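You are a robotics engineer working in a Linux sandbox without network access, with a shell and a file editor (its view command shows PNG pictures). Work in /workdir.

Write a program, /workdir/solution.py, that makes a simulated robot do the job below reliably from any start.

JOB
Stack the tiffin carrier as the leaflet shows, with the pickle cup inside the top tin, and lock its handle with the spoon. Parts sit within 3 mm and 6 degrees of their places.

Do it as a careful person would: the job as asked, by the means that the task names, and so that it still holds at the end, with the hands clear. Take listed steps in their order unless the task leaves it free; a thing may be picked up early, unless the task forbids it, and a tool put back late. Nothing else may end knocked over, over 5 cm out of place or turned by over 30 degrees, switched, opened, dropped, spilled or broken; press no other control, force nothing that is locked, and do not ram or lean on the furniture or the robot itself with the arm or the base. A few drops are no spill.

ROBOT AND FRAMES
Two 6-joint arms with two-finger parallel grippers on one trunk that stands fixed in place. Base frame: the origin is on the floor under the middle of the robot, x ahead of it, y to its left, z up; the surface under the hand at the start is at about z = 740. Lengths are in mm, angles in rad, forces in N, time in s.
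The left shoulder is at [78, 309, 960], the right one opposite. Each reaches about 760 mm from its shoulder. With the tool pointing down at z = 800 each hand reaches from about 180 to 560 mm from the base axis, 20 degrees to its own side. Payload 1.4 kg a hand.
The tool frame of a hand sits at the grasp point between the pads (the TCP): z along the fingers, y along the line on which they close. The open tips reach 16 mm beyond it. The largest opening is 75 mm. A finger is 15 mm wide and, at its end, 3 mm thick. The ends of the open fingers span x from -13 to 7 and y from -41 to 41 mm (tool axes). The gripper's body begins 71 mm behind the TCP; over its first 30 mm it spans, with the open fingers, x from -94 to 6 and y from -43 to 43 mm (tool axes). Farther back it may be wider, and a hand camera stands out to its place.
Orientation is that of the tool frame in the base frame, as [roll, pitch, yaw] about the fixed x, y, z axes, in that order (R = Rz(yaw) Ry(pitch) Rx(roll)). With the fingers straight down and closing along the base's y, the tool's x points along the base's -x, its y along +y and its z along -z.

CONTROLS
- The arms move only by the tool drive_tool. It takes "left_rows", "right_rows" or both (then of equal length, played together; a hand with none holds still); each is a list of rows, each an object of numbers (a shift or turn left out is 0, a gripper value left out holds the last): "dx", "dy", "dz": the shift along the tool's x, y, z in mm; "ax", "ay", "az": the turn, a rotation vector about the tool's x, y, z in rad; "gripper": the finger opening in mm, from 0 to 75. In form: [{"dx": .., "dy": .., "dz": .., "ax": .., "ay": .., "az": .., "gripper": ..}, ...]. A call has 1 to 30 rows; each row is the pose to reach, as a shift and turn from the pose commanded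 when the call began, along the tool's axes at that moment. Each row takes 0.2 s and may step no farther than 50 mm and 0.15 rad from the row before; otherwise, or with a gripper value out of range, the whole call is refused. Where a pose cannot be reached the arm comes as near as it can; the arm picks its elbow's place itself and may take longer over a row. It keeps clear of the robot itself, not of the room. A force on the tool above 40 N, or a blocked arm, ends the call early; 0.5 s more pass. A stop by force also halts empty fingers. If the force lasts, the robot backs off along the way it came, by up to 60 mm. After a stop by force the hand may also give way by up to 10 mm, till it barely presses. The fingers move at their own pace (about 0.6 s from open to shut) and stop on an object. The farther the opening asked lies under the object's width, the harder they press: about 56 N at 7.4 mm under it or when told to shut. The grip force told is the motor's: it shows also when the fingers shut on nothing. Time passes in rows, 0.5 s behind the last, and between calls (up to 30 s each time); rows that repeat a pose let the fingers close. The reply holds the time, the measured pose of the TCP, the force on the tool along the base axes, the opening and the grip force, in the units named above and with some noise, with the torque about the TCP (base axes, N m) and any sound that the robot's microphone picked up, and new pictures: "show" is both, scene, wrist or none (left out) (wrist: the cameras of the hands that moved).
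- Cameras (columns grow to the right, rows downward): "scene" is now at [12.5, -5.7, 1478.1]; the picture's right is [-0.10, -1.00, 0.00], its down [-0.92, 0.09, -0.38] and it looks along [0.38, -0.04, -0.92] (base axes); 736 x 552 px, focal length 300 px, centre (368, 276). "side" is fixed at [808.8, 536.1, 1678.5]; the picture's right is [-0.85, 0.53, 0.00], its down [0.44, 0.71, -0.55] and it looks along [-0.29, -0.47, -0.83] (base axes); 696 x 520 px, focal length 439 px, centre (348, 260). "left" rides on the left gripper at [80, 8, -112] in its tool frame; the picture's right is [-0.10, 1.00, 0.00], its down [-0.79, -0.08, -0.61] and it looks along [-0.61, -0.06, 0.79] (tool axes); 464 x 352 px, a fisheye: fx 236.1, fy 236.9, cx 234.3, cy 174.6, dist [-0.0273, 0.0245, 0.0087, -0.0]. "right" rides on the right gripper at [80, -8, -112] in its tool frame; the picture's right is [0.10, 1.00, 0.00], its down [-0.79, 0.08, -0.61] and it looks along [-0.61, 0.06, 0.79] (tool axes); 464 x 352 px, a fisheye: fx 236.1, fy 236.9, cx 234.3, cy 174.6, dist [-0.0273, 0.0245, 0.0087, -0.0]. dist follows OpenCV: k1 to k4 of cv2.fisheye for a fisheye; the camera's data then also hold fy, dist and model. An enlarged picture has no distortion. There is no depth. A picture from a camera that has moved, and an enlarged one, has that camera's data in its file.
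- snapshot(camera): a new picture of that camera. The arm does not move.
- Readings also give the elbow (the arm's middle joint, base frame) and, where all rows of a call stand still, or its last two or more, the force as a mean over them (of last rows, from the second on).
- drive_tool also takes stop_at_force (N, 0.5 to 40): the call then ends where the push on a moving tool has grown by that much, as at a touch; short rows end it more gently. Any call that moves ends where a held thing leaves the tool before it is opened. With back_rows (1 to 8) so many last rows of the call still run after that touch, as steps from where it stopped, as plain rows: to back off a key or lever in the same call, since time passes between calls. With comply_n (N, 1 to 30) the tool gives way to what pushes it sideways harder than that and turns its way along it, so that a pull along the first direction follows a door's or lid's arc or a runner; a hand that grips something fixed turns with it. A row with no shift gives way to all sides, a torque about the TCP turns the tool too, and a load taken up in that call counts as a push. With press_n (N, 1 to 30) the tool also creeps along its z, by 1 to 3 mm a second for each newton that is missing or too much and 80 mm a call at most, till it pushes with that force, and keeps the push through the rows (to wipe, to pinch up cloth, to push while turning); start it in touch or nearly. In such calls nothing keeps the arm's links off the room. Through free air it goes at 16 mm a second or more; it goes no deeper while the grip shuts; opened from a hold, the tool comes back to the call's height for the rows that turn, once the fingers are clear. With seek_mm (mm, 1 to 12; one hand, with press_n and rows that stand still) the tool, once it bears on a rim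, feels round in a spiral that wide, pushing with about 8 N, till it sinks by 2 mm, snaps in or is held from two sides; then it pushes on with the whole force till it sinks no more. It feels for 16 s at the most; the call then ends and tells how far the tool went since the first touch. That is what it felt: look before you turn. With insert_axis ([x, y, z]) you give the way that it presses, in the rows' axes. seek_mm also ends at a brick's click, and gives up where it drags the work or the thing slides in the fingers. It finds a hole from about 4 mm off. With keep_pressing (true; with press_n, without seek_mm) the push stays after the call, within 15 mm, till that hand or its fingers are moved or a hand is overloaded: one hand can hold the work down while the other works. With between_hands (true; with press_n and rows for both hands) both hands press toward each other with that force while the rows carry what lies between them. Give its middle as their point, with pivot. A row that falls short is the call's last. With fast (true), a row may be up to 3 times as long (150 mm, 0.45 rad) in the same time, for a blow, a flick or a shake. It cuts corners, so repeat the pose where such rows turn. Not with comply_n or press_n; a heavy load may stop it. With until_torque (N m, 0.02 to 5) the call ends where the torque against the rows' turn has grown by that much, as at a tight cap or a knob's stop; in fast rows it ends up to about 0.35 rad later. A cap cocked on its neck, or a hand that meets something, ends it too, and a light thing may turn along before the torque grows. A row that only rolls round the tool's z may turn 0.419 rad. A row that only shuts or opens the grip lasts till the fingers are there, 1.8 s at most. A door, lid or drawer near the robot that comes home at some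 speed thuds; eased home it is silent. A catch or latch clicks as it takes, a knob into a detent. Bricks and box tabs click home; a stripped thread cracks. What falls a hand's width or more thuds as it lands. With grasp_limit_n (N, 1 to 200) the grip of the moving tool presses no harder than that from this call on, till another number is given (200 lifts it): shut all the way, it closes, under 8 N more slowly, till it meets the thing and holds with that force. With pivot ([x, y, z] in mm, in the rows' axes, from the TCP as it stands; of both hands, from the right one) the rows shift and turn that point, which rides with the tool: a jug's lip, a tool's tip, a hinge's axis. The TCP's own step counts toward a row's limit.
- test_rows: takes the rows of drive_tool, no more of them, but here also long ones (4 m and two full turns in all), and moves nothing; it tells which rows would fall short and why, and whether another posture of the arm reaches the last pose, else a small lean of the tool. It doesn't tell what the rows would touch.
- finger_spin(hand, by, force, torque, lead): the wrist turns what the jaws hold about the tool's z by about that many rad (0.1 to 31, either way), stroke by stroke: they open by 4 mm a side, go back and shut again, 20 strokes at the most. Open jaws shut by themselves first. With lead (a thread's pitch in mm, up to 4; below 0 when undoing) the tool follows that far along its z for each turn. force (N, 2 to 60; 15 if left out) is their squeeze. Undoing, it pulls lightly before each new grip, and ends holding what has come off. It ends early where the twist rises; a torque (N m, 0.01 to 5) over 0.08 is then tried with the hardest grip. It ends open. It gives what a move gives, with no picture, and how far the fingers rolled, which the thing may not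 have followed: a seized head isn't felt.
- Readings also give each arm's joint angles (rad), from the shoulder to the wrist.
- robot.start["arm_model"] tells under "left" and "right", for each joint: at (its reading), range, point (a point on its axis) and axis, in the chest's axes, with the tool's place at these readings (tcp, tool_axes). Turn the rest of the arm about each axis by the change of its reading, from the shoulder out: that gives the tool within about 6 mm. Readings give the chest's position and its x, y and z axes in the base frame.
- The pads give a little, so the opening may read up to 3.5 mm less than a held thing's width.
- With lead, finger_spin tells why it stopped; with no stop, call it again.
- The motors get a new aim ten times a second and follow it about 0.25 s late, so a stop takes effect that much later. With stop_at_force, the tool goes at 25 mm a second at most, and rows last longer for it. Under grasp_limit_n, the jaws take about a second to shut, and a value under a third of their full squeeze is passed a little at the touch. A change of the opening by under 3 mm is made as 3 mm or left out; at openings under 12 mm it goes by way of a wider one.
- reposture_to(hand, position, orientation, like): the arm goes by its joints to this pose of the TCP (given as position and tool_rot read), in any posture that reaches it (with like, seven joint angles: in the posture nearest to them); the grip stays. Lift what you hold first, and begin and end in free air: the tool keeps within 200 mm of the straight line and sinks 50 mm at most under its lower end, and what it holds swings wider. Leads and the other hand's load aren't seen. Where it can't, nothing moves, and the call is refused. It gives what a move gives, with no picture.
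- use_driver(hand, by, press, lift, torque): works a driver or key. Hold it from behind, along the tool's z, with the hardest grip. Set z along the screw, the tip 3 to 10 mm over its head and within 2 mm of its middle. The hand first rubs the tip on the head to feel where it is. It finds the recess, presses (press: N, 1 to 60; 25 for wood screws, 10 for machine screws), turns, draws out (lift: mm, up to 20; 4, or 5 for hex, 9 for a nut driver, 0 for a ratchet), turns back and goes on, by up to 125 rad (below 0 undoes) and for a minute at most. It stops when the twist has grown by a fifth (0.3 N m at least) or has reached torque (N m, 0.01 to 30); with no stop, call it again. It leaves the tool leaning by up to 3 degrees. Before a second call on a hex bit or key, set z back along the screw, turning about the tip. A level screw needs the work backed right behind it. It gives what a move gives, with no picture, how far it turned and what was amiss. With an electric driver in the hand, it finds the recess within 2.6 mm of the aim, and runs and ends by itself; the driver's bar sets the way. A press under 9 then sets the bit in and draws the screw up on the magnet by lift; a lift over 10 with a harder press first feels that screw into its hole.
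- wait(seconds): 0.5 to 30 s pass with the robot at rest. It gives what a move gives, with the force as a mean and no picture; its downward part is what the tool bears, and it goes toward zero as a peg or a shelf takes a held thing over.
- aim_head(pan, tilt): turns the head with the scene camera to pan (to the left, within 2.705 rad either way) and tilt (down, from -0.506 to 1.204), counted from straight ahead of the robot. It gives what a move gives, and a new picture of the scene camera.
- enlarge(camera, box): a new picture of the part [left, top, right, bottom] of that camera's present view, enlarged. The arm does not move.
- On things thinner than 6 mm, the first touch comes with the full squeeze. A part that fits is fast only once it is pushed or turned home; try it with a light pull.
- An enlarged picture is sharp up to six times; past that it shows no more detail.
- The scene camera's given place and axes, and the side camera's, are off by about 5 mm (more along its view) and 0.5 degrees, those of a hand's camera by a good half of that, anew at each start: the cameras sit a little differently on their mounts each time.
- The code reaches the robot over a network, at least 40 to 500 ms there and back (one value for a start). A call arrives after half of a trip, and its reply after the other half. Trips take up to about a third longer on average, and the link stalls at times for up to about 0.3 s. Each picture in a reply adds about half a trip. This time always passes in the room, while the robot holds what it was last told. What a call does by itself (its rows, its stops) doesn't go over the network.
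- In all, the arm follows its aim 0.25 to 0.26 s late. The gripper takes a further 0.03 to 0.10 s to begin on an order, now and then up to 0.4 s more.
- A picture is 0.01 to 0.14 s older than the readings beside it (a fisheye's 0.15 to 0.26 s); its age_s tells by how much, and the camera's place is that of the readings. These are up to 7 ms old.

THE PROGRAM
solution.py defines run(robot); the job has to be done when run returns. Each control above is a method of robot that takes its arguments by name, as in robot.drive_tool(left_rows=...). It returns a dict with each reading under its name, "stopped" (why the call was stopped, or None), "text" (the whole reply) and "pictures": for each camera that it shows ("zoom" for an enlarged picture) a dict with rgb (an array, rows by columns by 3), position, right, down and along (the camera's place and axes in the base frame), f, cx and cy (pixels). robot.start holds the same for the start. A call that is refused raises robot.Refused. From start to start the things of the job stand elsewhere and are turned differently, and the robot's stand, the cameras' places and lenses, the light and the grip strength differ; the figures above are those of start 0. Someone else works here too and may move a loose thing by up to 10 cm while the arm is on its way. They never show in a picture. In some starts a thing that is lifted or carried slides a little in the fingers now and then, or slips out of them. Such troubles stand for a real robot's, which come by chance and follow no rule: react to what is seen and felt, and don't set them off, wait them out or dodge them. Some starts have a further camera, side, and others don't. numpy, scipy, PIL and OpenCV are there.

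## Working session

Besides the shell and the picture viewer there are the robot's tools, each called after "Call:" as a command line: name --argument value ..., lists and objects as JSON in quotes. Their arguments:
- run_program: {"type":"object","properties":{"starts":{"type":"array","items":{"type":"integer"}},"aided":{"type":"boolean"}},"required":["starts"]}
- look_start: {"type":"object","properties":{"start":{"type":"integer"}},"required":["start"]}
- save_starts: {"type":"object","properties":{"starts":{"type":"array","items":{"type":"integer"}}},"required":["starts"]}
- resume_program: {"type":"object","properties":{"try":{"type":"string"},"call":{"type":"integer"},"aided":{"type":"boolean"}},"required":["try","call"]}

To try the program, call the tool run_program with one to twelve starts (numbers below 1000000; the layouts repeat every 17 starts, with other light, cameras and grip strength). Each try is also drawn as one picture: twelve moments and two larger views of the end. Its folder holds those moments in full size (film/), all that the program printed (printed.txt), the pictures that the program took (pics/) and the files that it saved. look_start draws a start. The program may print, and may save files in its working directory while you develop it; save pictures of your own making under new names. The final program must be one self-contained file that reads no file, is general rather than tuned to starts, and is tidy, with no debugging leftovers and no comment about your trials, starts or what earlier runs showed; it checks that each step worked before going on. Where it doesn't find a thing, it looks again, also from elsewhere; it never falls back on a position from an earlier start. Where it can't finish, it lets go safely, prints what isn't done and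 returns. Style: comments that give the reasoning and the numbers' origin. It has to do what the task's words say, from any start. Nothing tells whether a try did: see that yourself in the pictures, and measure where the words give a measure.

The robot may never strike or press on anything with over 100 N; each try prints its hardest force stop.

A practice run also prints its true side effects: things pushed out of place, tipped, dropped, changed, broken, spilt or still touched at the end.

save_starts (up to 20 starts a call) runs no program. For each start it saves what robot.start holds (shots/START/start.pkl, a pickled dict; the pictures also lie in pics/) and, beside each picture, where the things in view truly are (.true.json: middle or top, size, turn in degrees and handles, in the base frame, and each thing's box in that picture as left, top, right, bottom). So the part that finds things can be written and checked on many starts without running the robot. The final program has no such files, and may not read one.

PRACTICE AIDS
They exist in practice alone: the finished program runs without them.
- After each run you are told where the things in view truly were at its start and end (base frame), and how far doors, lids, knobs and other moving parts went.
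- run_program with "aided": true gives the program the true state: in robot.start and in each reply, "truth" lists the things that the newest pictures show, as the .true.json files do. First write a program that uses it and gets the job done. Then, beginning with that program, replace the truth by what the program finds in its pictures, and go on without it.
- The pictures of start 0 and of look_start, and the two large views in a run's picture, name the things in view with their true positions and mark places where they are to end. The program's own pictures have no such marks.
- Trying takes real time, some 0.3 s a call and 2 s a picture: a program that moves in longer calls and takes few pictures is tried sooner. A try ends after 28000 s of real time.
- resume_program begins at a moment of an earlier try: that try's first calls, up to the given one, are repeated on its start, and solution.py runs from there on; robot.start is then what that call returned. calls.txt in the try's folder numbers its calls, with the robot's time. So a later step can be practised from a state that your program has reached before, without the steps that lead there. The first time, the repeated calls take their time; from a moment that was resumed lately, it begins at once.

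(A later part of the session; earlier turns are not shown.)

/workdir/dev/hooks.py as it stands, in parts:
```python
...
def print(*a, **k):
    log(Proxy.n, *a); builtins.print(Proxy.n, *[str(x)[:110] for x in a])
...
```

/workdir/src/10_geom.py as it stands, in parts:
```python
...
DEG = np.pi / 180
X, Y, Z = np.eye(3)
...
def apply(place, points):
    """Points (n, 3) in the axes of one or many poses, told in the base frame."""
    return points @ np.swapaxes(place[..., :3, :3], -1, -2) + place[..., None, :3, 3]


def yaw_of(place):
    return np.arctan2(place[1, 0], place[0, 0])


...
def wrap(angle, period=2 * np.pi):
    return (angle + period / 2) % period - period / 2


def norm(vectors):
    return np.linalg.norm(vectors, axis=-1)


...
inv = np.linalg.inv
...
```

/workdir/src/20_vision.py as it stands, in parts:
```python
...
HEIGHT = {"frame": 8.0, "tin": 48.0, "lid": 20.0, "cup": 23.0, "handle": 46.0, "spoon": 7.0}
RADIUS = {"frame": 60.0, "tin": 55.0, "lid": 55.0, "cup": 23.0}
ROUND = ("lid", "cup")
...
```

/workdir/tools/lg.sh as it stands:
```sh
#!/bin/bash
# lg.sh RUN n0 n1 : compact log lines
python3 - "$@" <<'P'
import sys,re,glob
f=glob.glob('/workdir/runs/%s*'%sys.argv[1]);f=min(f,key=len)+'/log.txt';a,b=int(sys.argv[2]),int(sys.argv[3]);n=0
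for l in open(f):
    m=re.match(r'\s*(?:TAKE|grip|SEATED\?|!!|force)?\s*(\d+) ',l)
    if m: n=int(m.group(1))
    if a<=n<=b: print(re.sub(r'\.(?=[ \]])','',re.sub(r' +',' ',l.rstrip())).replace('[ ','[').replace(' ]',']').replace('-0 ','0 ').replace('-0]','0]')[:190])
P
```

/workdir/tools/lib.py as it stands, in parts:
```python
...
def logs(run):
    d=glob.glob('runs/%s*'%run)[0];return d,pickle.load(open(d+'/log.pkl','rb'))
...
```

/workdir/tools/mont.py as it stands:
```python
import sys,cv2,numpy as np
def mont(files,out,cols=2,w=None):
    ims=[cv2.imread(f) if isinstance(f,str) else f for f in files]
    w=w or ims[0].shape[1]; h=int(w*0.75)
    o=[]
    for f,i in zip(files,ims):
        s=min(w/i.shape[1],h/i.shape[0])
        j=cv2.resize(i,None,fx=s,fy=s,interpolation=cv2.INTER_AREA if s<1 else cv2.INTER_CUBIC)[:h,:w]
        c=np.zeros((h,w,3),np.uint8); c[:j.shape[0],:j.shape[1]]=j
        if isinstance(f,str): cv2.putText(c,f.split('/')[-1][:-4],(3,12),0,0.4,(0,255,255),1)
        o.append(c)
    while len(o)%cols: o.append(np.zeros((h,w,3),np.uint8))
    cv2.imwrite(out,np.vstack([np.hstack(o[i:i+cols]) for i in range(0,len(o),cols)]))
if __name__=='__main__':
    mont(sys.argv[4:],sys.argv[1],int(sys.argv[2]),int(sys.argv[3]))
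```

View /workdir/view/a.png

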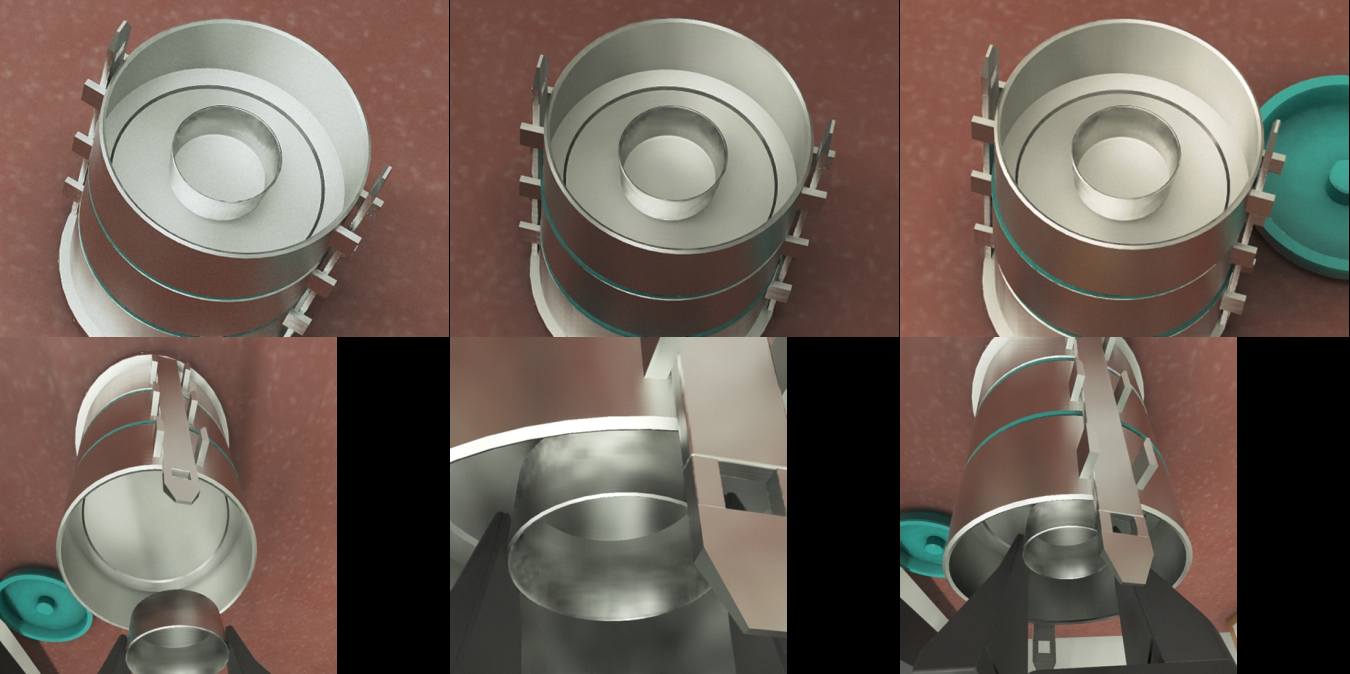

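```bash
cd /workdir && cat > tools/bias.py <<'E'
# bias.py RUN.. : head-camera fits of stacked parts against truth (after removing the planar error)
exec(open('/workdir/tools/lib.py').read())
N={'tiffin frame':'frame','tiffin tin':'tin','tin lid':'lid','pickle cup':'cup','carrying handle':'handle','locking spoon':'spoon'}
def pairs(run):
    d,L=logs(run);cam=[e for e in L if e['who']=='examine'][-1]['cam'];out=[]
    for e in L:
        if e['who'] in('examine','watch') and e['share']>.62 and e['truth']:
            k=e['kind'].split()[0];P=cam@inv(e['cam'])@e['fit'];T=[t for t in e['truth'] if N.get(t['name'])==k]
            if not T or k=='spoon': continue
            h=HEIGHT[k]*(k in RADIUS);tr=[np.array(t['centre'])+Z*(h-t['size'][2]/2) for t in T];p=apply(P,Z[None]*h)[0]
            i=np.argmin(norm(np.array(tr)-p));t=tr[i]
            if norm(t-p)<20: s=p-cam[:3,3];out.append((e,k,p-s*(p[2]-t[2])/s[2],t,p[2]-t[2],wrap(yaw_of(P)-T[i]['yaw']*DEG,np.pi)/DEG))
    B=[(q,t) for e,k,q,t,*_ in out if k=='lid' and t[2]<761 or k in('tin',) and t[2]<789 or k=='handle' and t[2]<741]
    Q=np.array([b[0][:2] for b in B]);T=np.array([b[1][:2] for b in B])
    A=np.vstack([np.c_[np.ones(len(T)),0*T[:,0],-T[:,1]],np.c_[0*T[:,0],np.ones(len(T)),T[:,0]]]);c=np.linalg.lstsq(A,(Q-T).T.ravel(),rcond=None)[0]
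    print(run,'planar',c[:2],round(c[2]/DEG,2),'res %.2f'%np.std(A@c-(Q-T).T.ravel()))
    return [(e,k,t[2]-740,np.r_[q[:2]-t[:2]-c[:2]-c[2]*np.array([-t[1],t[0]]),dz,(dy-c[2]/DEG)*(k not in ROUND)]) for e,k,q,t,dz,dy in out]
G={}
for run in sys.argv[1:]:
    for e,k,z,err in pairs(run):
        rid=e['k']['riders'];lv=int(rid[0][:,2].max()/20)*20 if k=='frame' and len(rid)==1 else int(z/46)*46
        G.setdefault((e['who'],k,lv),[]).append(np.r_[err,e['share']*10])
for k in sorted(G): print(k,len(G[k]),np.median(G[k],0),np.std(G[k],0))
E
python3 tools/bias.py 021_start12 021_start3 021_start10; tools/lg.sh 021_start0 53 215 | grep -v "examine\|in hand" | cut -c1-150 | awk 'NR<75'
```

```text
021_start12 planar [4.5 2.6] 0.04 res 0.46
021_start3 planar [ 2.2 -3. ] 0.17 res 0.40
021_start10 planar [ 6.7 10. ] -0.6 res 0.46
('examine', 'cup', 0) 3 [-0.3 -0.3 -0.2  0.  10. ] [0.2 0.5 1.1 0.  0. ]
('examine', 'frame', 0) 3 [ 0.4  0.3  0.6 -0.1  9.3] [0.1 0.3 0.4 0.3 0.1]
('examine', 'frame', 40) 13 [-0.  -0.1 -0.5 -0.5  8.3] [0.4 0.4 0.  0.8 0.6]
('examine', 'frame', 80) 3 [-0.4 -0.  -0.6 -0.6  7.6] [0.2 0.2 0.  0.3 0.3]
('examine', 'frame', 100) 5 [ 0.  -0.3 -0.6 -0.6  7.9] [0.2 0.2 0.  0.6 0.2]
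('examine', 'frame', 140) 22 [ 0.1 -0.3 -0.7 -1.   7.5] [0.1 0.2 0.1 0.3 0.2]
('examine', 'handle', 0) 3 [-0.3  0.1  0.4 -0.1  8.9] [0.3 0.3 0.5 0.1 0.9]
('examine', 'lid', 0) 12 [ 0.  -0.2 -0.   0.  10. ] [0.4 0.5 0.3 0.  0.5]
('examine', 'lid', 46) 3 [-0.4 -0.3 -1.2  0.   9.9] [0.3 0.4 0.5 0.  0. ]
('examine', 'lid', 92) 3 [-1.  -0.2 -0.5  0.   9.8] [0.4 0.2 0.2 0.  0.1]
('examine', 'tin', 46) 13 [-0.3  0.1 -0.3  0.   9.3] [0.6 0.4 0.7 0.4 0.4]
('examine', 'tin', 92) 3 [-1.5 -0.3 -0.7  0.4  9.1] [0.3 0.3 0.7 0.4 0.1]
('examine', 'tin', 138) 3 [-1.8 -0.4 -1.4  0.3  9. ] [0.3 0.1 0.2 0.4 0.6]
('watch', 'frame', 0) 35 [-0.2  0.1 -0.5 -0.2  8.6] [0.7 1.2 0.5 1.7 0.8]
('watch', 'frame', 40) 34 [-0.2 -0.1 -0.6 -0.6  8. ] [0.4 0.2 0.  1.7 0.5]
('watch', 'frame', 80) 15 [-0.3 -0.  -0.6 -0.8  8. ] [0.2 0.3 0.  0.5 0.4]
('watch', 'frame', 100) 22 [-0.3 -0.4 -0.6 -1.4  7.8] [0.3 0.2 0.  5.5 0.5]
('watch', 'handle', 0) 3 [ 0.1  1.3 -2.5  0.2  7.5] [0.9 1.2 0.8 0.4 1. ]
('watch', 'lid', 46) 12 [-0.4 -0.4 -0.2  0.   9.2] [0.3 0.3 0.7 0.  0.5]
('watch', 'lid', 92) 15 [-0.4 -0.3 -0.4  0.   9.4] [0.4 0.3 0.6 0.  0.7]
('watch', 'lid', 138) 3 [-1.   0.3  0.1  0.  10. ] [0.7 0.4 0.5 0.  0.1]
('watch', 'tin', 46) 3 [-1.3  0.  -0.7 -0.2  8.8] [0.2 0.3 0.6 0.1 0.1]
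('watch', 'tin', 92) 8 [-1.6 -0.1 -0.9  0.   8.9] [0.3 0.5 0.6 0.2 0.2]
('watch', 'tin', 138) 11 [-2.1 -0.  -1.  -0.1  9.1] [0.4 0.5 0.5 0.3 0.3]
('watch', 'tin', 184) 21 [-2.4 -0.  -0.4  0.1  9.7] [0.4 0.5 2.8 0.4 0.2]
('watch', 'tin', 230) 20 [-2.5 -0.5 -0.6  0.   9.6] [0.9 0.7 1.1 0.3 0.2]
TAKE 53 t=60 frame right [617.7 10.4 740] -> [440 0 740] lean 50 cost 2.9 -90
 55 sight_part frame 0.81/0.70 [605.7 20.1 753.9] t3.2 y-34 d[-12 9.7 14] r[3.2 -0.5 -1.9] F[-2 -1 0] T 605 5 740 y-32 t0
 59 sight_part frame 0.70/0.57 [617.3 11.2 740.7] t0.3 y-33 d[-0.5 0.8 0.8] r[0.1 0.2 -1.1] F[-3 -1 -2] T 605 5 740 y-32 t0
 61 sight_part frame 0.74/0.59 [616.7 12.1 740.4] t0.1 y-32 d[-1.1 1.7 0.4] r[0.1 0 0.2] F[-1 -1 0] T 605 5 740 y-32 t0
 66 sight_part frame 0.70/0.56 [617.6 10 741.9] t0.2 y-32 d[-0.1 -0.5 1.9] r[0.2 0.1 0.3] F[3 2 0] T 605 5 740 y-32 t0
 68 sight_part frame 0.70/0.56 [616.9 11.7 739.9] t0.1 y-32 d[-0.8 1.3 -0.1] r[-0.1 0.1 -0.2] F[4 1 0] T 605 5 740 y-32 t0
 70 sight_part frame 0.68/0.55 [618.7 9 740.3] t0.1 y-32 d[0.9 -1.4 0.3] r[0 -0.1 0.1] F[5 2 0] T 605 5 740 y-32 t0
 grip 71 0 -> 2.7 shift [16.8 -2.4 -13.5] skew [-3.5 0.1 2.6] sag [0.3 -7.5 -0.4 -0.7 0.2 -0.5] F [4 1.6 -0.1]
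 73 sight_load frame 0.74/0.50 [601.9 2.4 749.7] t3.3 y-33 d[-0.5 0.2 -0.8] r[0.1 0.1 -0.4] F[7 2 -2] T 593 0 748 y-32 t3
 75 sight_load frame 0.78/0.53 [432.5 2 760.7] t1.7 y-89 d[0.2 0.1 -0.1] r[0 -0.1 -0.1] F[3 2 -2] T 436 -13 758 y-86 t6
 76 watch frame 0.75/0.63 [441.9 -15.8 757.9] t5.6 y-87 d[9.5 -17.8 -2.8] r[-4.7 1.5 2.3] F[3 2 -2] T 436 -13 758 y-86 t6
 81 watch frame 0.56/0.42 [442.8 -0.6 743.3] t0.5 y-90 d[5 0.6 -2.7] r[-0.3 -0.6 -0.9] F[2 2 -2] T 432 -5 742 y-89 t0
 83 watch frame 0.58/0.40 [440.7 -1.5 748] t0.0 y-96 d[0.9 -0.5 -0.6] r[0.3 -0.2 -7.2] F[2 4 -2] T 430 -6 748 y-88 t0
 85 watch frame 0.31/0.23 [438.2 0.2 747.1] t0.3 y-96 d[-0.5 2.6 -0.1] r[0 -0.2 -6.3] F[2 4 -2] T 428 -4 746 y-81 t0
 86 sight_load frame 0.81/0.55 [444.5 -2.2 743.9] t0.4 y-90 d[5.7 0.2 -3.3] r[0.1 -0.8 0.1] F[2 4 -2] T 428 -4 746 y-81 t0
 87 watch frame 0.31/0.25 [437.6 0 745.8] t2.3 y-90 d[-6.8 2.2 1.9] r[-1.7 1.7 -0.6] F[2 4 -2] T 428 -4 746 y-81 t0
 grip 91 24 -> 23.7 shift [6.6 -1.5 -3.6] skew [-1.3 0.3 -1.2] sag [0 -6.1 -4.1 -4.5 -8.4 3.3] F [-2.3 -1.1 2]
93 Trying again: the frame isn't seen in the hand
TAKE 98 t=138 frame left [635 13 739.9] -> [440 0 740] lean 40 cost 3.5 180
 100 sight_part frame 0.78/0.78 [627.1 0.8 747.2] t1.6 y-30 d[-7.9 -12.2 7.2] r[0 -1.6 -1.5] F[-3 2 -1] T 623 8 740 y-28 t0
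 102 sight_part frame 0.77/0.77 [635.5 12.1 741.1] t0.2 y-28 d[0.5 -0.9 1.1] r[-0.2 -0.1 -0.1] F[0 -1 0] T 623 8 740 y-28 t0
 105 sight_part frame 0.72/0.72 [635 13.9 740.1] t0.1 y-28 d[0 0.9 0.2] r[0.1 0 0.2] F[0 0 -1] T 623 8 740 y-28 t0
 grip 106 0 -> 13.5 shift [12.1 8.7 -5.1] skew [0.2 1.7 1.4] sag [0.6 0.5 0.5 -2.4 -0.3 0.4] F [-0.4 0.4 -1.1]
 108 sight_load frame 0.77/0.67 [618.6 22 747.8] t3.3 y-28 d[0.5 0.5 -0.4] r[0.1 -0.1 0.5] F[0 1 -4] T 610 14 746 y-28 t3
 110 sight_load frame 0.75/0.65 [433.7 10 756.3] t2.6 y-89 d[0 -0.1 0.1] r[-0.1 0 0] F[3 -1 -2] T 431 10 752 y-88 t5
 111 watch frame 0.93/0.79 [438.2 20.5 752.6] t4.4 y-87 d[4.4 10.4 -3.8] r[1.5 1.1 1.6] F[3 -1 -2] T 431 10 752 y-88 t5
 116 watch frame 0.96/0.82 [437.2 5.5 745] t1.0 y-89 d[1.2 1.8 -0.2] r[0 0.1 0.2] F[0 0 -2] T 428 0 746 y-89 t1
 118 watch frame 0.96/0.82 [439.5 2.6 745.7] t0.5 y-89 d[0.6 0.6 -1] r[0 0 0.1] F[1 0 -3] T 429 -3 746 y-89 t1
 120 watch frame 0.97/0.83 [439.2 2.4 747] t0.5 y-89 d[-0.1 -0.3 0] r[0 0.1 -0.3] F[3 -1 -4] T 428 -3 748 y-89 t1
 grip 122 36 -> 35.4 shift [10.3 10.5 -4.6] skew [1.5 1.6 1.9] sag [0.1 -11.6 -7.8 -10.8 -19.4 0.8] F [-0.9 -0.4 0.1]
TAKE 128 t=187 tin left [609.7 432.7 740] -> [438.8 0.1 745] lean 40 cost 17.3 [1.7 1]
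 130 sight_part tin 0.92/0.92 [604.4 429.5 744] t2.2 y-9 d[-5.3 -3.2 4] r[1.6 -1.5 -1.7] F[-4 0 1] T 599 427 740 y172 t0
 133 sight_part tin 0.84/0.81 [609.7 433.6 740.7] t0.2 y-7 d[0 0.9 0.7] r[-0.1 -0.1 0.3] F[-2 0 0] T 599 427 740 y172 t0
 138 sight_part tin 0.80/0.70 [609.5 432.5 740.9] t0.2 y-7 d[-0.2 -0.2 0.9] r[0 -0.2 0.6] F[0 0 -1] T 599 427 740 y172 t0
 grip 139 0 -> 3.0 shift [9.2 4.6 -3.6] skew [-1.5 1.8 0.8] sag [-0.3 -4 -4 2.1 2.2 0.1] F [1.5 0.7 0.1]
 141 sight_load tin 0.66/0.51 [605.1 431.7 761.1] t1.1 y-5 d[-0.3 0.6 -0.6] r[0.2 -0.1 3.3] F[0 1 -2] T 592 425 761 y174 t1
 143 sight_load tin 0.69/0.53 [435.6 3.5 938.3] t1.5 y-89 d[0.3 -0.1 -0.1] r[0 0 0.3] F[2 -2 0] T 433 13 933 y91 t4
 144 watch tin 0.97/0.29 [436 19.3 938.3] t4.7 y-90 d[0.3 15.8 0] r[2 2.6 -1.1] F[2 -2 0] T 433 13 933 y91 t4
 144 watch frame 0.94/0.81 [438.8 0.4 740] t0.0 y-90 d[0.1 0.3 0] r[0 0 -1.8] F[2 -2 0] T 427 -5 740 y-90 t0
 149 watch tin 0.83/0.28 [437.4 -1 921] t0.4 y-91 d[-0.3 0 -0.1] r[0.2 0.1 -0.2] F[5 -3 0] T 433 -6 916 y90 t0
 149 watch frame 0.94/0.67 [438.9 0.3 740] t0.0 y-90 d[0.1 -0.1 0] r[0 0 0.9] F[5 -3 0] T 427 -5 740 y-90 t0
 152 watch tin 0.86/0.28 [438.5 0.5 922.8] t0.0 y-89 d[-0.2 -0.2 0] r[0 0 0.1] F[-1 1 -2] T 434 -5 917 y91 t1
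 152 watch frame 0.93/0.72 [438.9 0.4 740] t0.0 y-90 d[0 0.1 0] r[0 0 -0.3] F[-1 1 -2] T 427 -5 740 y-90 t0
 155 watch tin 0.88/0.29 [439.5 0.5 899.7] t0.2 y-90 d[0.5 0.2 0] r[0.1 -0.1 -0.2] F[0 0 0] T 434 -5 894 y90 t1
 155 watch frame 0.92/0.57 [438.8 0.3 740] t0.0 y-90 d[-0.1 0 0] r[0 0 0.4] F[0 0 0] T 427 -5 740 y-90 t0
 159 watch tin 0.88/0.29 [441 1.1 862.3] t0.4 y-89 d[0.9 1.3 -0.1] r[0.4 0.2 0.3] F[-3 2 -2] T 436 -4 858 y91 t1
 159 watch frame 0.91/0.47 [428.6 -0.2 740] t0.0 y-89 d[-10.3 -0.6 0] r[0 0 0.8] F[-3 2 -2] T 417 -5 740 y-89 t0
 162 watch tin 0.88/0.28 [429.6 0.4 862.1] t0.3 y-89 d[0.1 0.8 -0.1] r[0.3 0.1 0.1] F[3 -1 0] T 424 -5 857 y92 t1
 162 watch frame 0.91/0.45 [417.5 -0.1 740] t0.0 y-88 d[-11.1 0.1 0] r[0 0 1] F[3 -1 0] T 406 -5 740 y-88 t0
 164 watch tin 0.84/0.24 [418.5 0.4 863.2] t0.2 y-87 d[-0.4 0.7 0] r[0.3 0.3 0.5] F[2 -1 -1] T 414 -5 858 y93 t1
 164 watch frame 0.91/0.44 [406.6 -0.2 740] t0.0 y-87 d[-11 -0.1 0] r[0 0 0.6] F[2 -1 -1] T 395 -5 740 y-87 t0
 166 watch tin 0.86/0.23 [408.5 0.4 864.1] t0.3 y-87 d[0.2 0 0] r[0.1 0.1 0.1] F[3 0 -1] T 404 -5 859 y93 t1
 166 watch frame 0.90/0.43 [396.3 -0.3 740] t0.0 y-87 d[-10.3 -0.1 0] r[0 0 0.3] F[3 0 -1] T 385 -5 740 y-87 t0
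 grip 170 22 -> 21.9 shift [0 0 0] skew [0 0 0] sag [-0.8 -4.3 -2.8 -2.4 -2.6 -0.8] F [1.7 0.3 0.1]
172 Trying again: the tin doesn't line up with its place
TAKE 178 t=295 frame right [394.5 -0.3 739.9] -> [440 0 740] lean 30 cost 0.6 90
 180 sight_part frame 0.49/0.49 [398.2 20.1 750.9] t3.4 y-90 d[3.7 20.4 11] r[3 -1.5 -1.9] F[-2 -3 -1] T 383 -5 740 y-87 t0
180 Trying again: the frame isn't where it was
TAKE 185 t=307 frame left [394.4 -0.3 739.9] -> [440 0 740] lean 30 cost 0.6 -90
 187 sight_part frame 0.78/0.78 [382.1 -12.5 744.2] t0.7 y-89 d[-12.2 -12.2 4.3] r[-0.6 -0.5 -0.8] F[-2 2 0] T 383 -5 740 y-87 t0
 189 sight_part frame 0.77/0.77 [394.2 -0.7 740] t0.0 y-88 d[-0.2 -0.4 0.1] r[0 0 -0.1] F[0 0 1] T 383 -5 740 y-87 t0
 191 sight_part frame 0.70/0.70 [396.2 1.5 739.4] t0.3 y-88 d[1.9 1.8 -0.5] r[0.2 -0.2 0.6] F[0 0 1] T 383 -5 740 y-87 t0
 193 sight_part frame 0.72/0.72 [393.8 -1.1 740] t0.1 y-88 d[-0.5 -0.8 0.1] r[0 0 -0.2] F[0 0 0] T 383 -5 740 y-87 t0
 grip 194 0 -> 2.7 shift [12.9 9.1 -3.1] skew [0.4 0.7 0.5] sag [-0.2 -0.8 -3 1.9 -0.7 2.1] F [-0.6 0.8 -0.6]
 196 sight_load frame 0.75/0.64 [386 10.2 759.4] t2.3 y-88 d[1.4 0.6 0.8] r[0.2 -0.3 0.4] F[-1 0 -4] T 377 3 758 y-87 t2
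 198 sight_load frame 0.76/0.66 [428.1 8.8 758.2] t2.7 y-89 d[0.1 0.1 -0.2] r[0 0 0.2] F[1 -1 -3] T 421 2 756 y-88 t3
 199 watch frame 0.97/0.62 [429.7 10.1 756.6] t2.9 y-88 d[1.6 1.3 -1.7] r[0.3 -0.2 1.1] F[1 -1 -3] T 421 2 756 y-88 t3
 204 watch frame 0.98/0.75 [436.2 3.9 744.4] t1.0 y-89 d[0.7 1.3 -0.5] r[-0.1 0.2 0.1] F[0 0 -2] T 426 -2 746 y-90 t1
 206 watch frame 0.97/0.77 [439.5 0.9 748.9] t0.4 y-89 d[0.6 0.7 -0.4] r[0 0.1 -0.1] F[0 1 -3] T 428 -4 750 y-90 t1
 grip 208 24 -> 23.7 shift [12 9.7 -4.7] skew [0.6 0.6 1.5] sag [-0.2 -13.2 -10 -14.8 -1.8 4.4] F [0.5 -0.7 0.1]
TAKE 214 t=352 tin left [623.8 434.2 740.1] -> [438.5 1.7 745] lean 40 cost 13.9 [1.7 1]
```

```bash
cd /workdir && ls && ls src tools exp dev bak runs && wc -l src/*
```

```text
bak
dev
exp
mk.sh
pics
runs
shots
solution.py
src
start0
tools
view
bak:
src_1245

dev:
hooks.py

exp:
base.py
e1.py
e10.py
e2.py
e20.py
e21.py
e3.py
e4.py
e5.py
e6.py
e7.py
e8.py
e9.py
peek.py

runs:
002_start0
004_start4
005_start4
006_start4
007_start4
008_start13
009_start2
010_start0
010_start1
010_start19
010_start20
010_start22
010_start23
010_start26
010_start29
010_start32
010_start8
011_start12
012_start12
012_start20
012_start26
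013_start26
014_start20
014_start26
015_start0
015_start10
015_start12
015_start3
016_start12
017_start12
018_start12
019_start3
020_start3
021_start0
021_start10
021_start12
021_start3

src:
10_geom.py
20_vision.py
30_plan.py
40_arm.py
50_bench.py
60_job.py

tools:
bias.py
cal.pkl
kin0.py
lg.sh
lib.py
m1.py
m2.py
m3.py
mkcal.py
mont.py
resume.py
show.py
sub.py
t_cand.py
t_fit.py
t_fit2.py
t_plan.py
t_site.py
truth.py
v.py
  151 src/10_geom.py
  476 src/20_vision.py
  313 src/30_plan.py
  209 src/40_arm.py
  202 src/50_bench.py
  385 src/60_job.py
 1736 total
```

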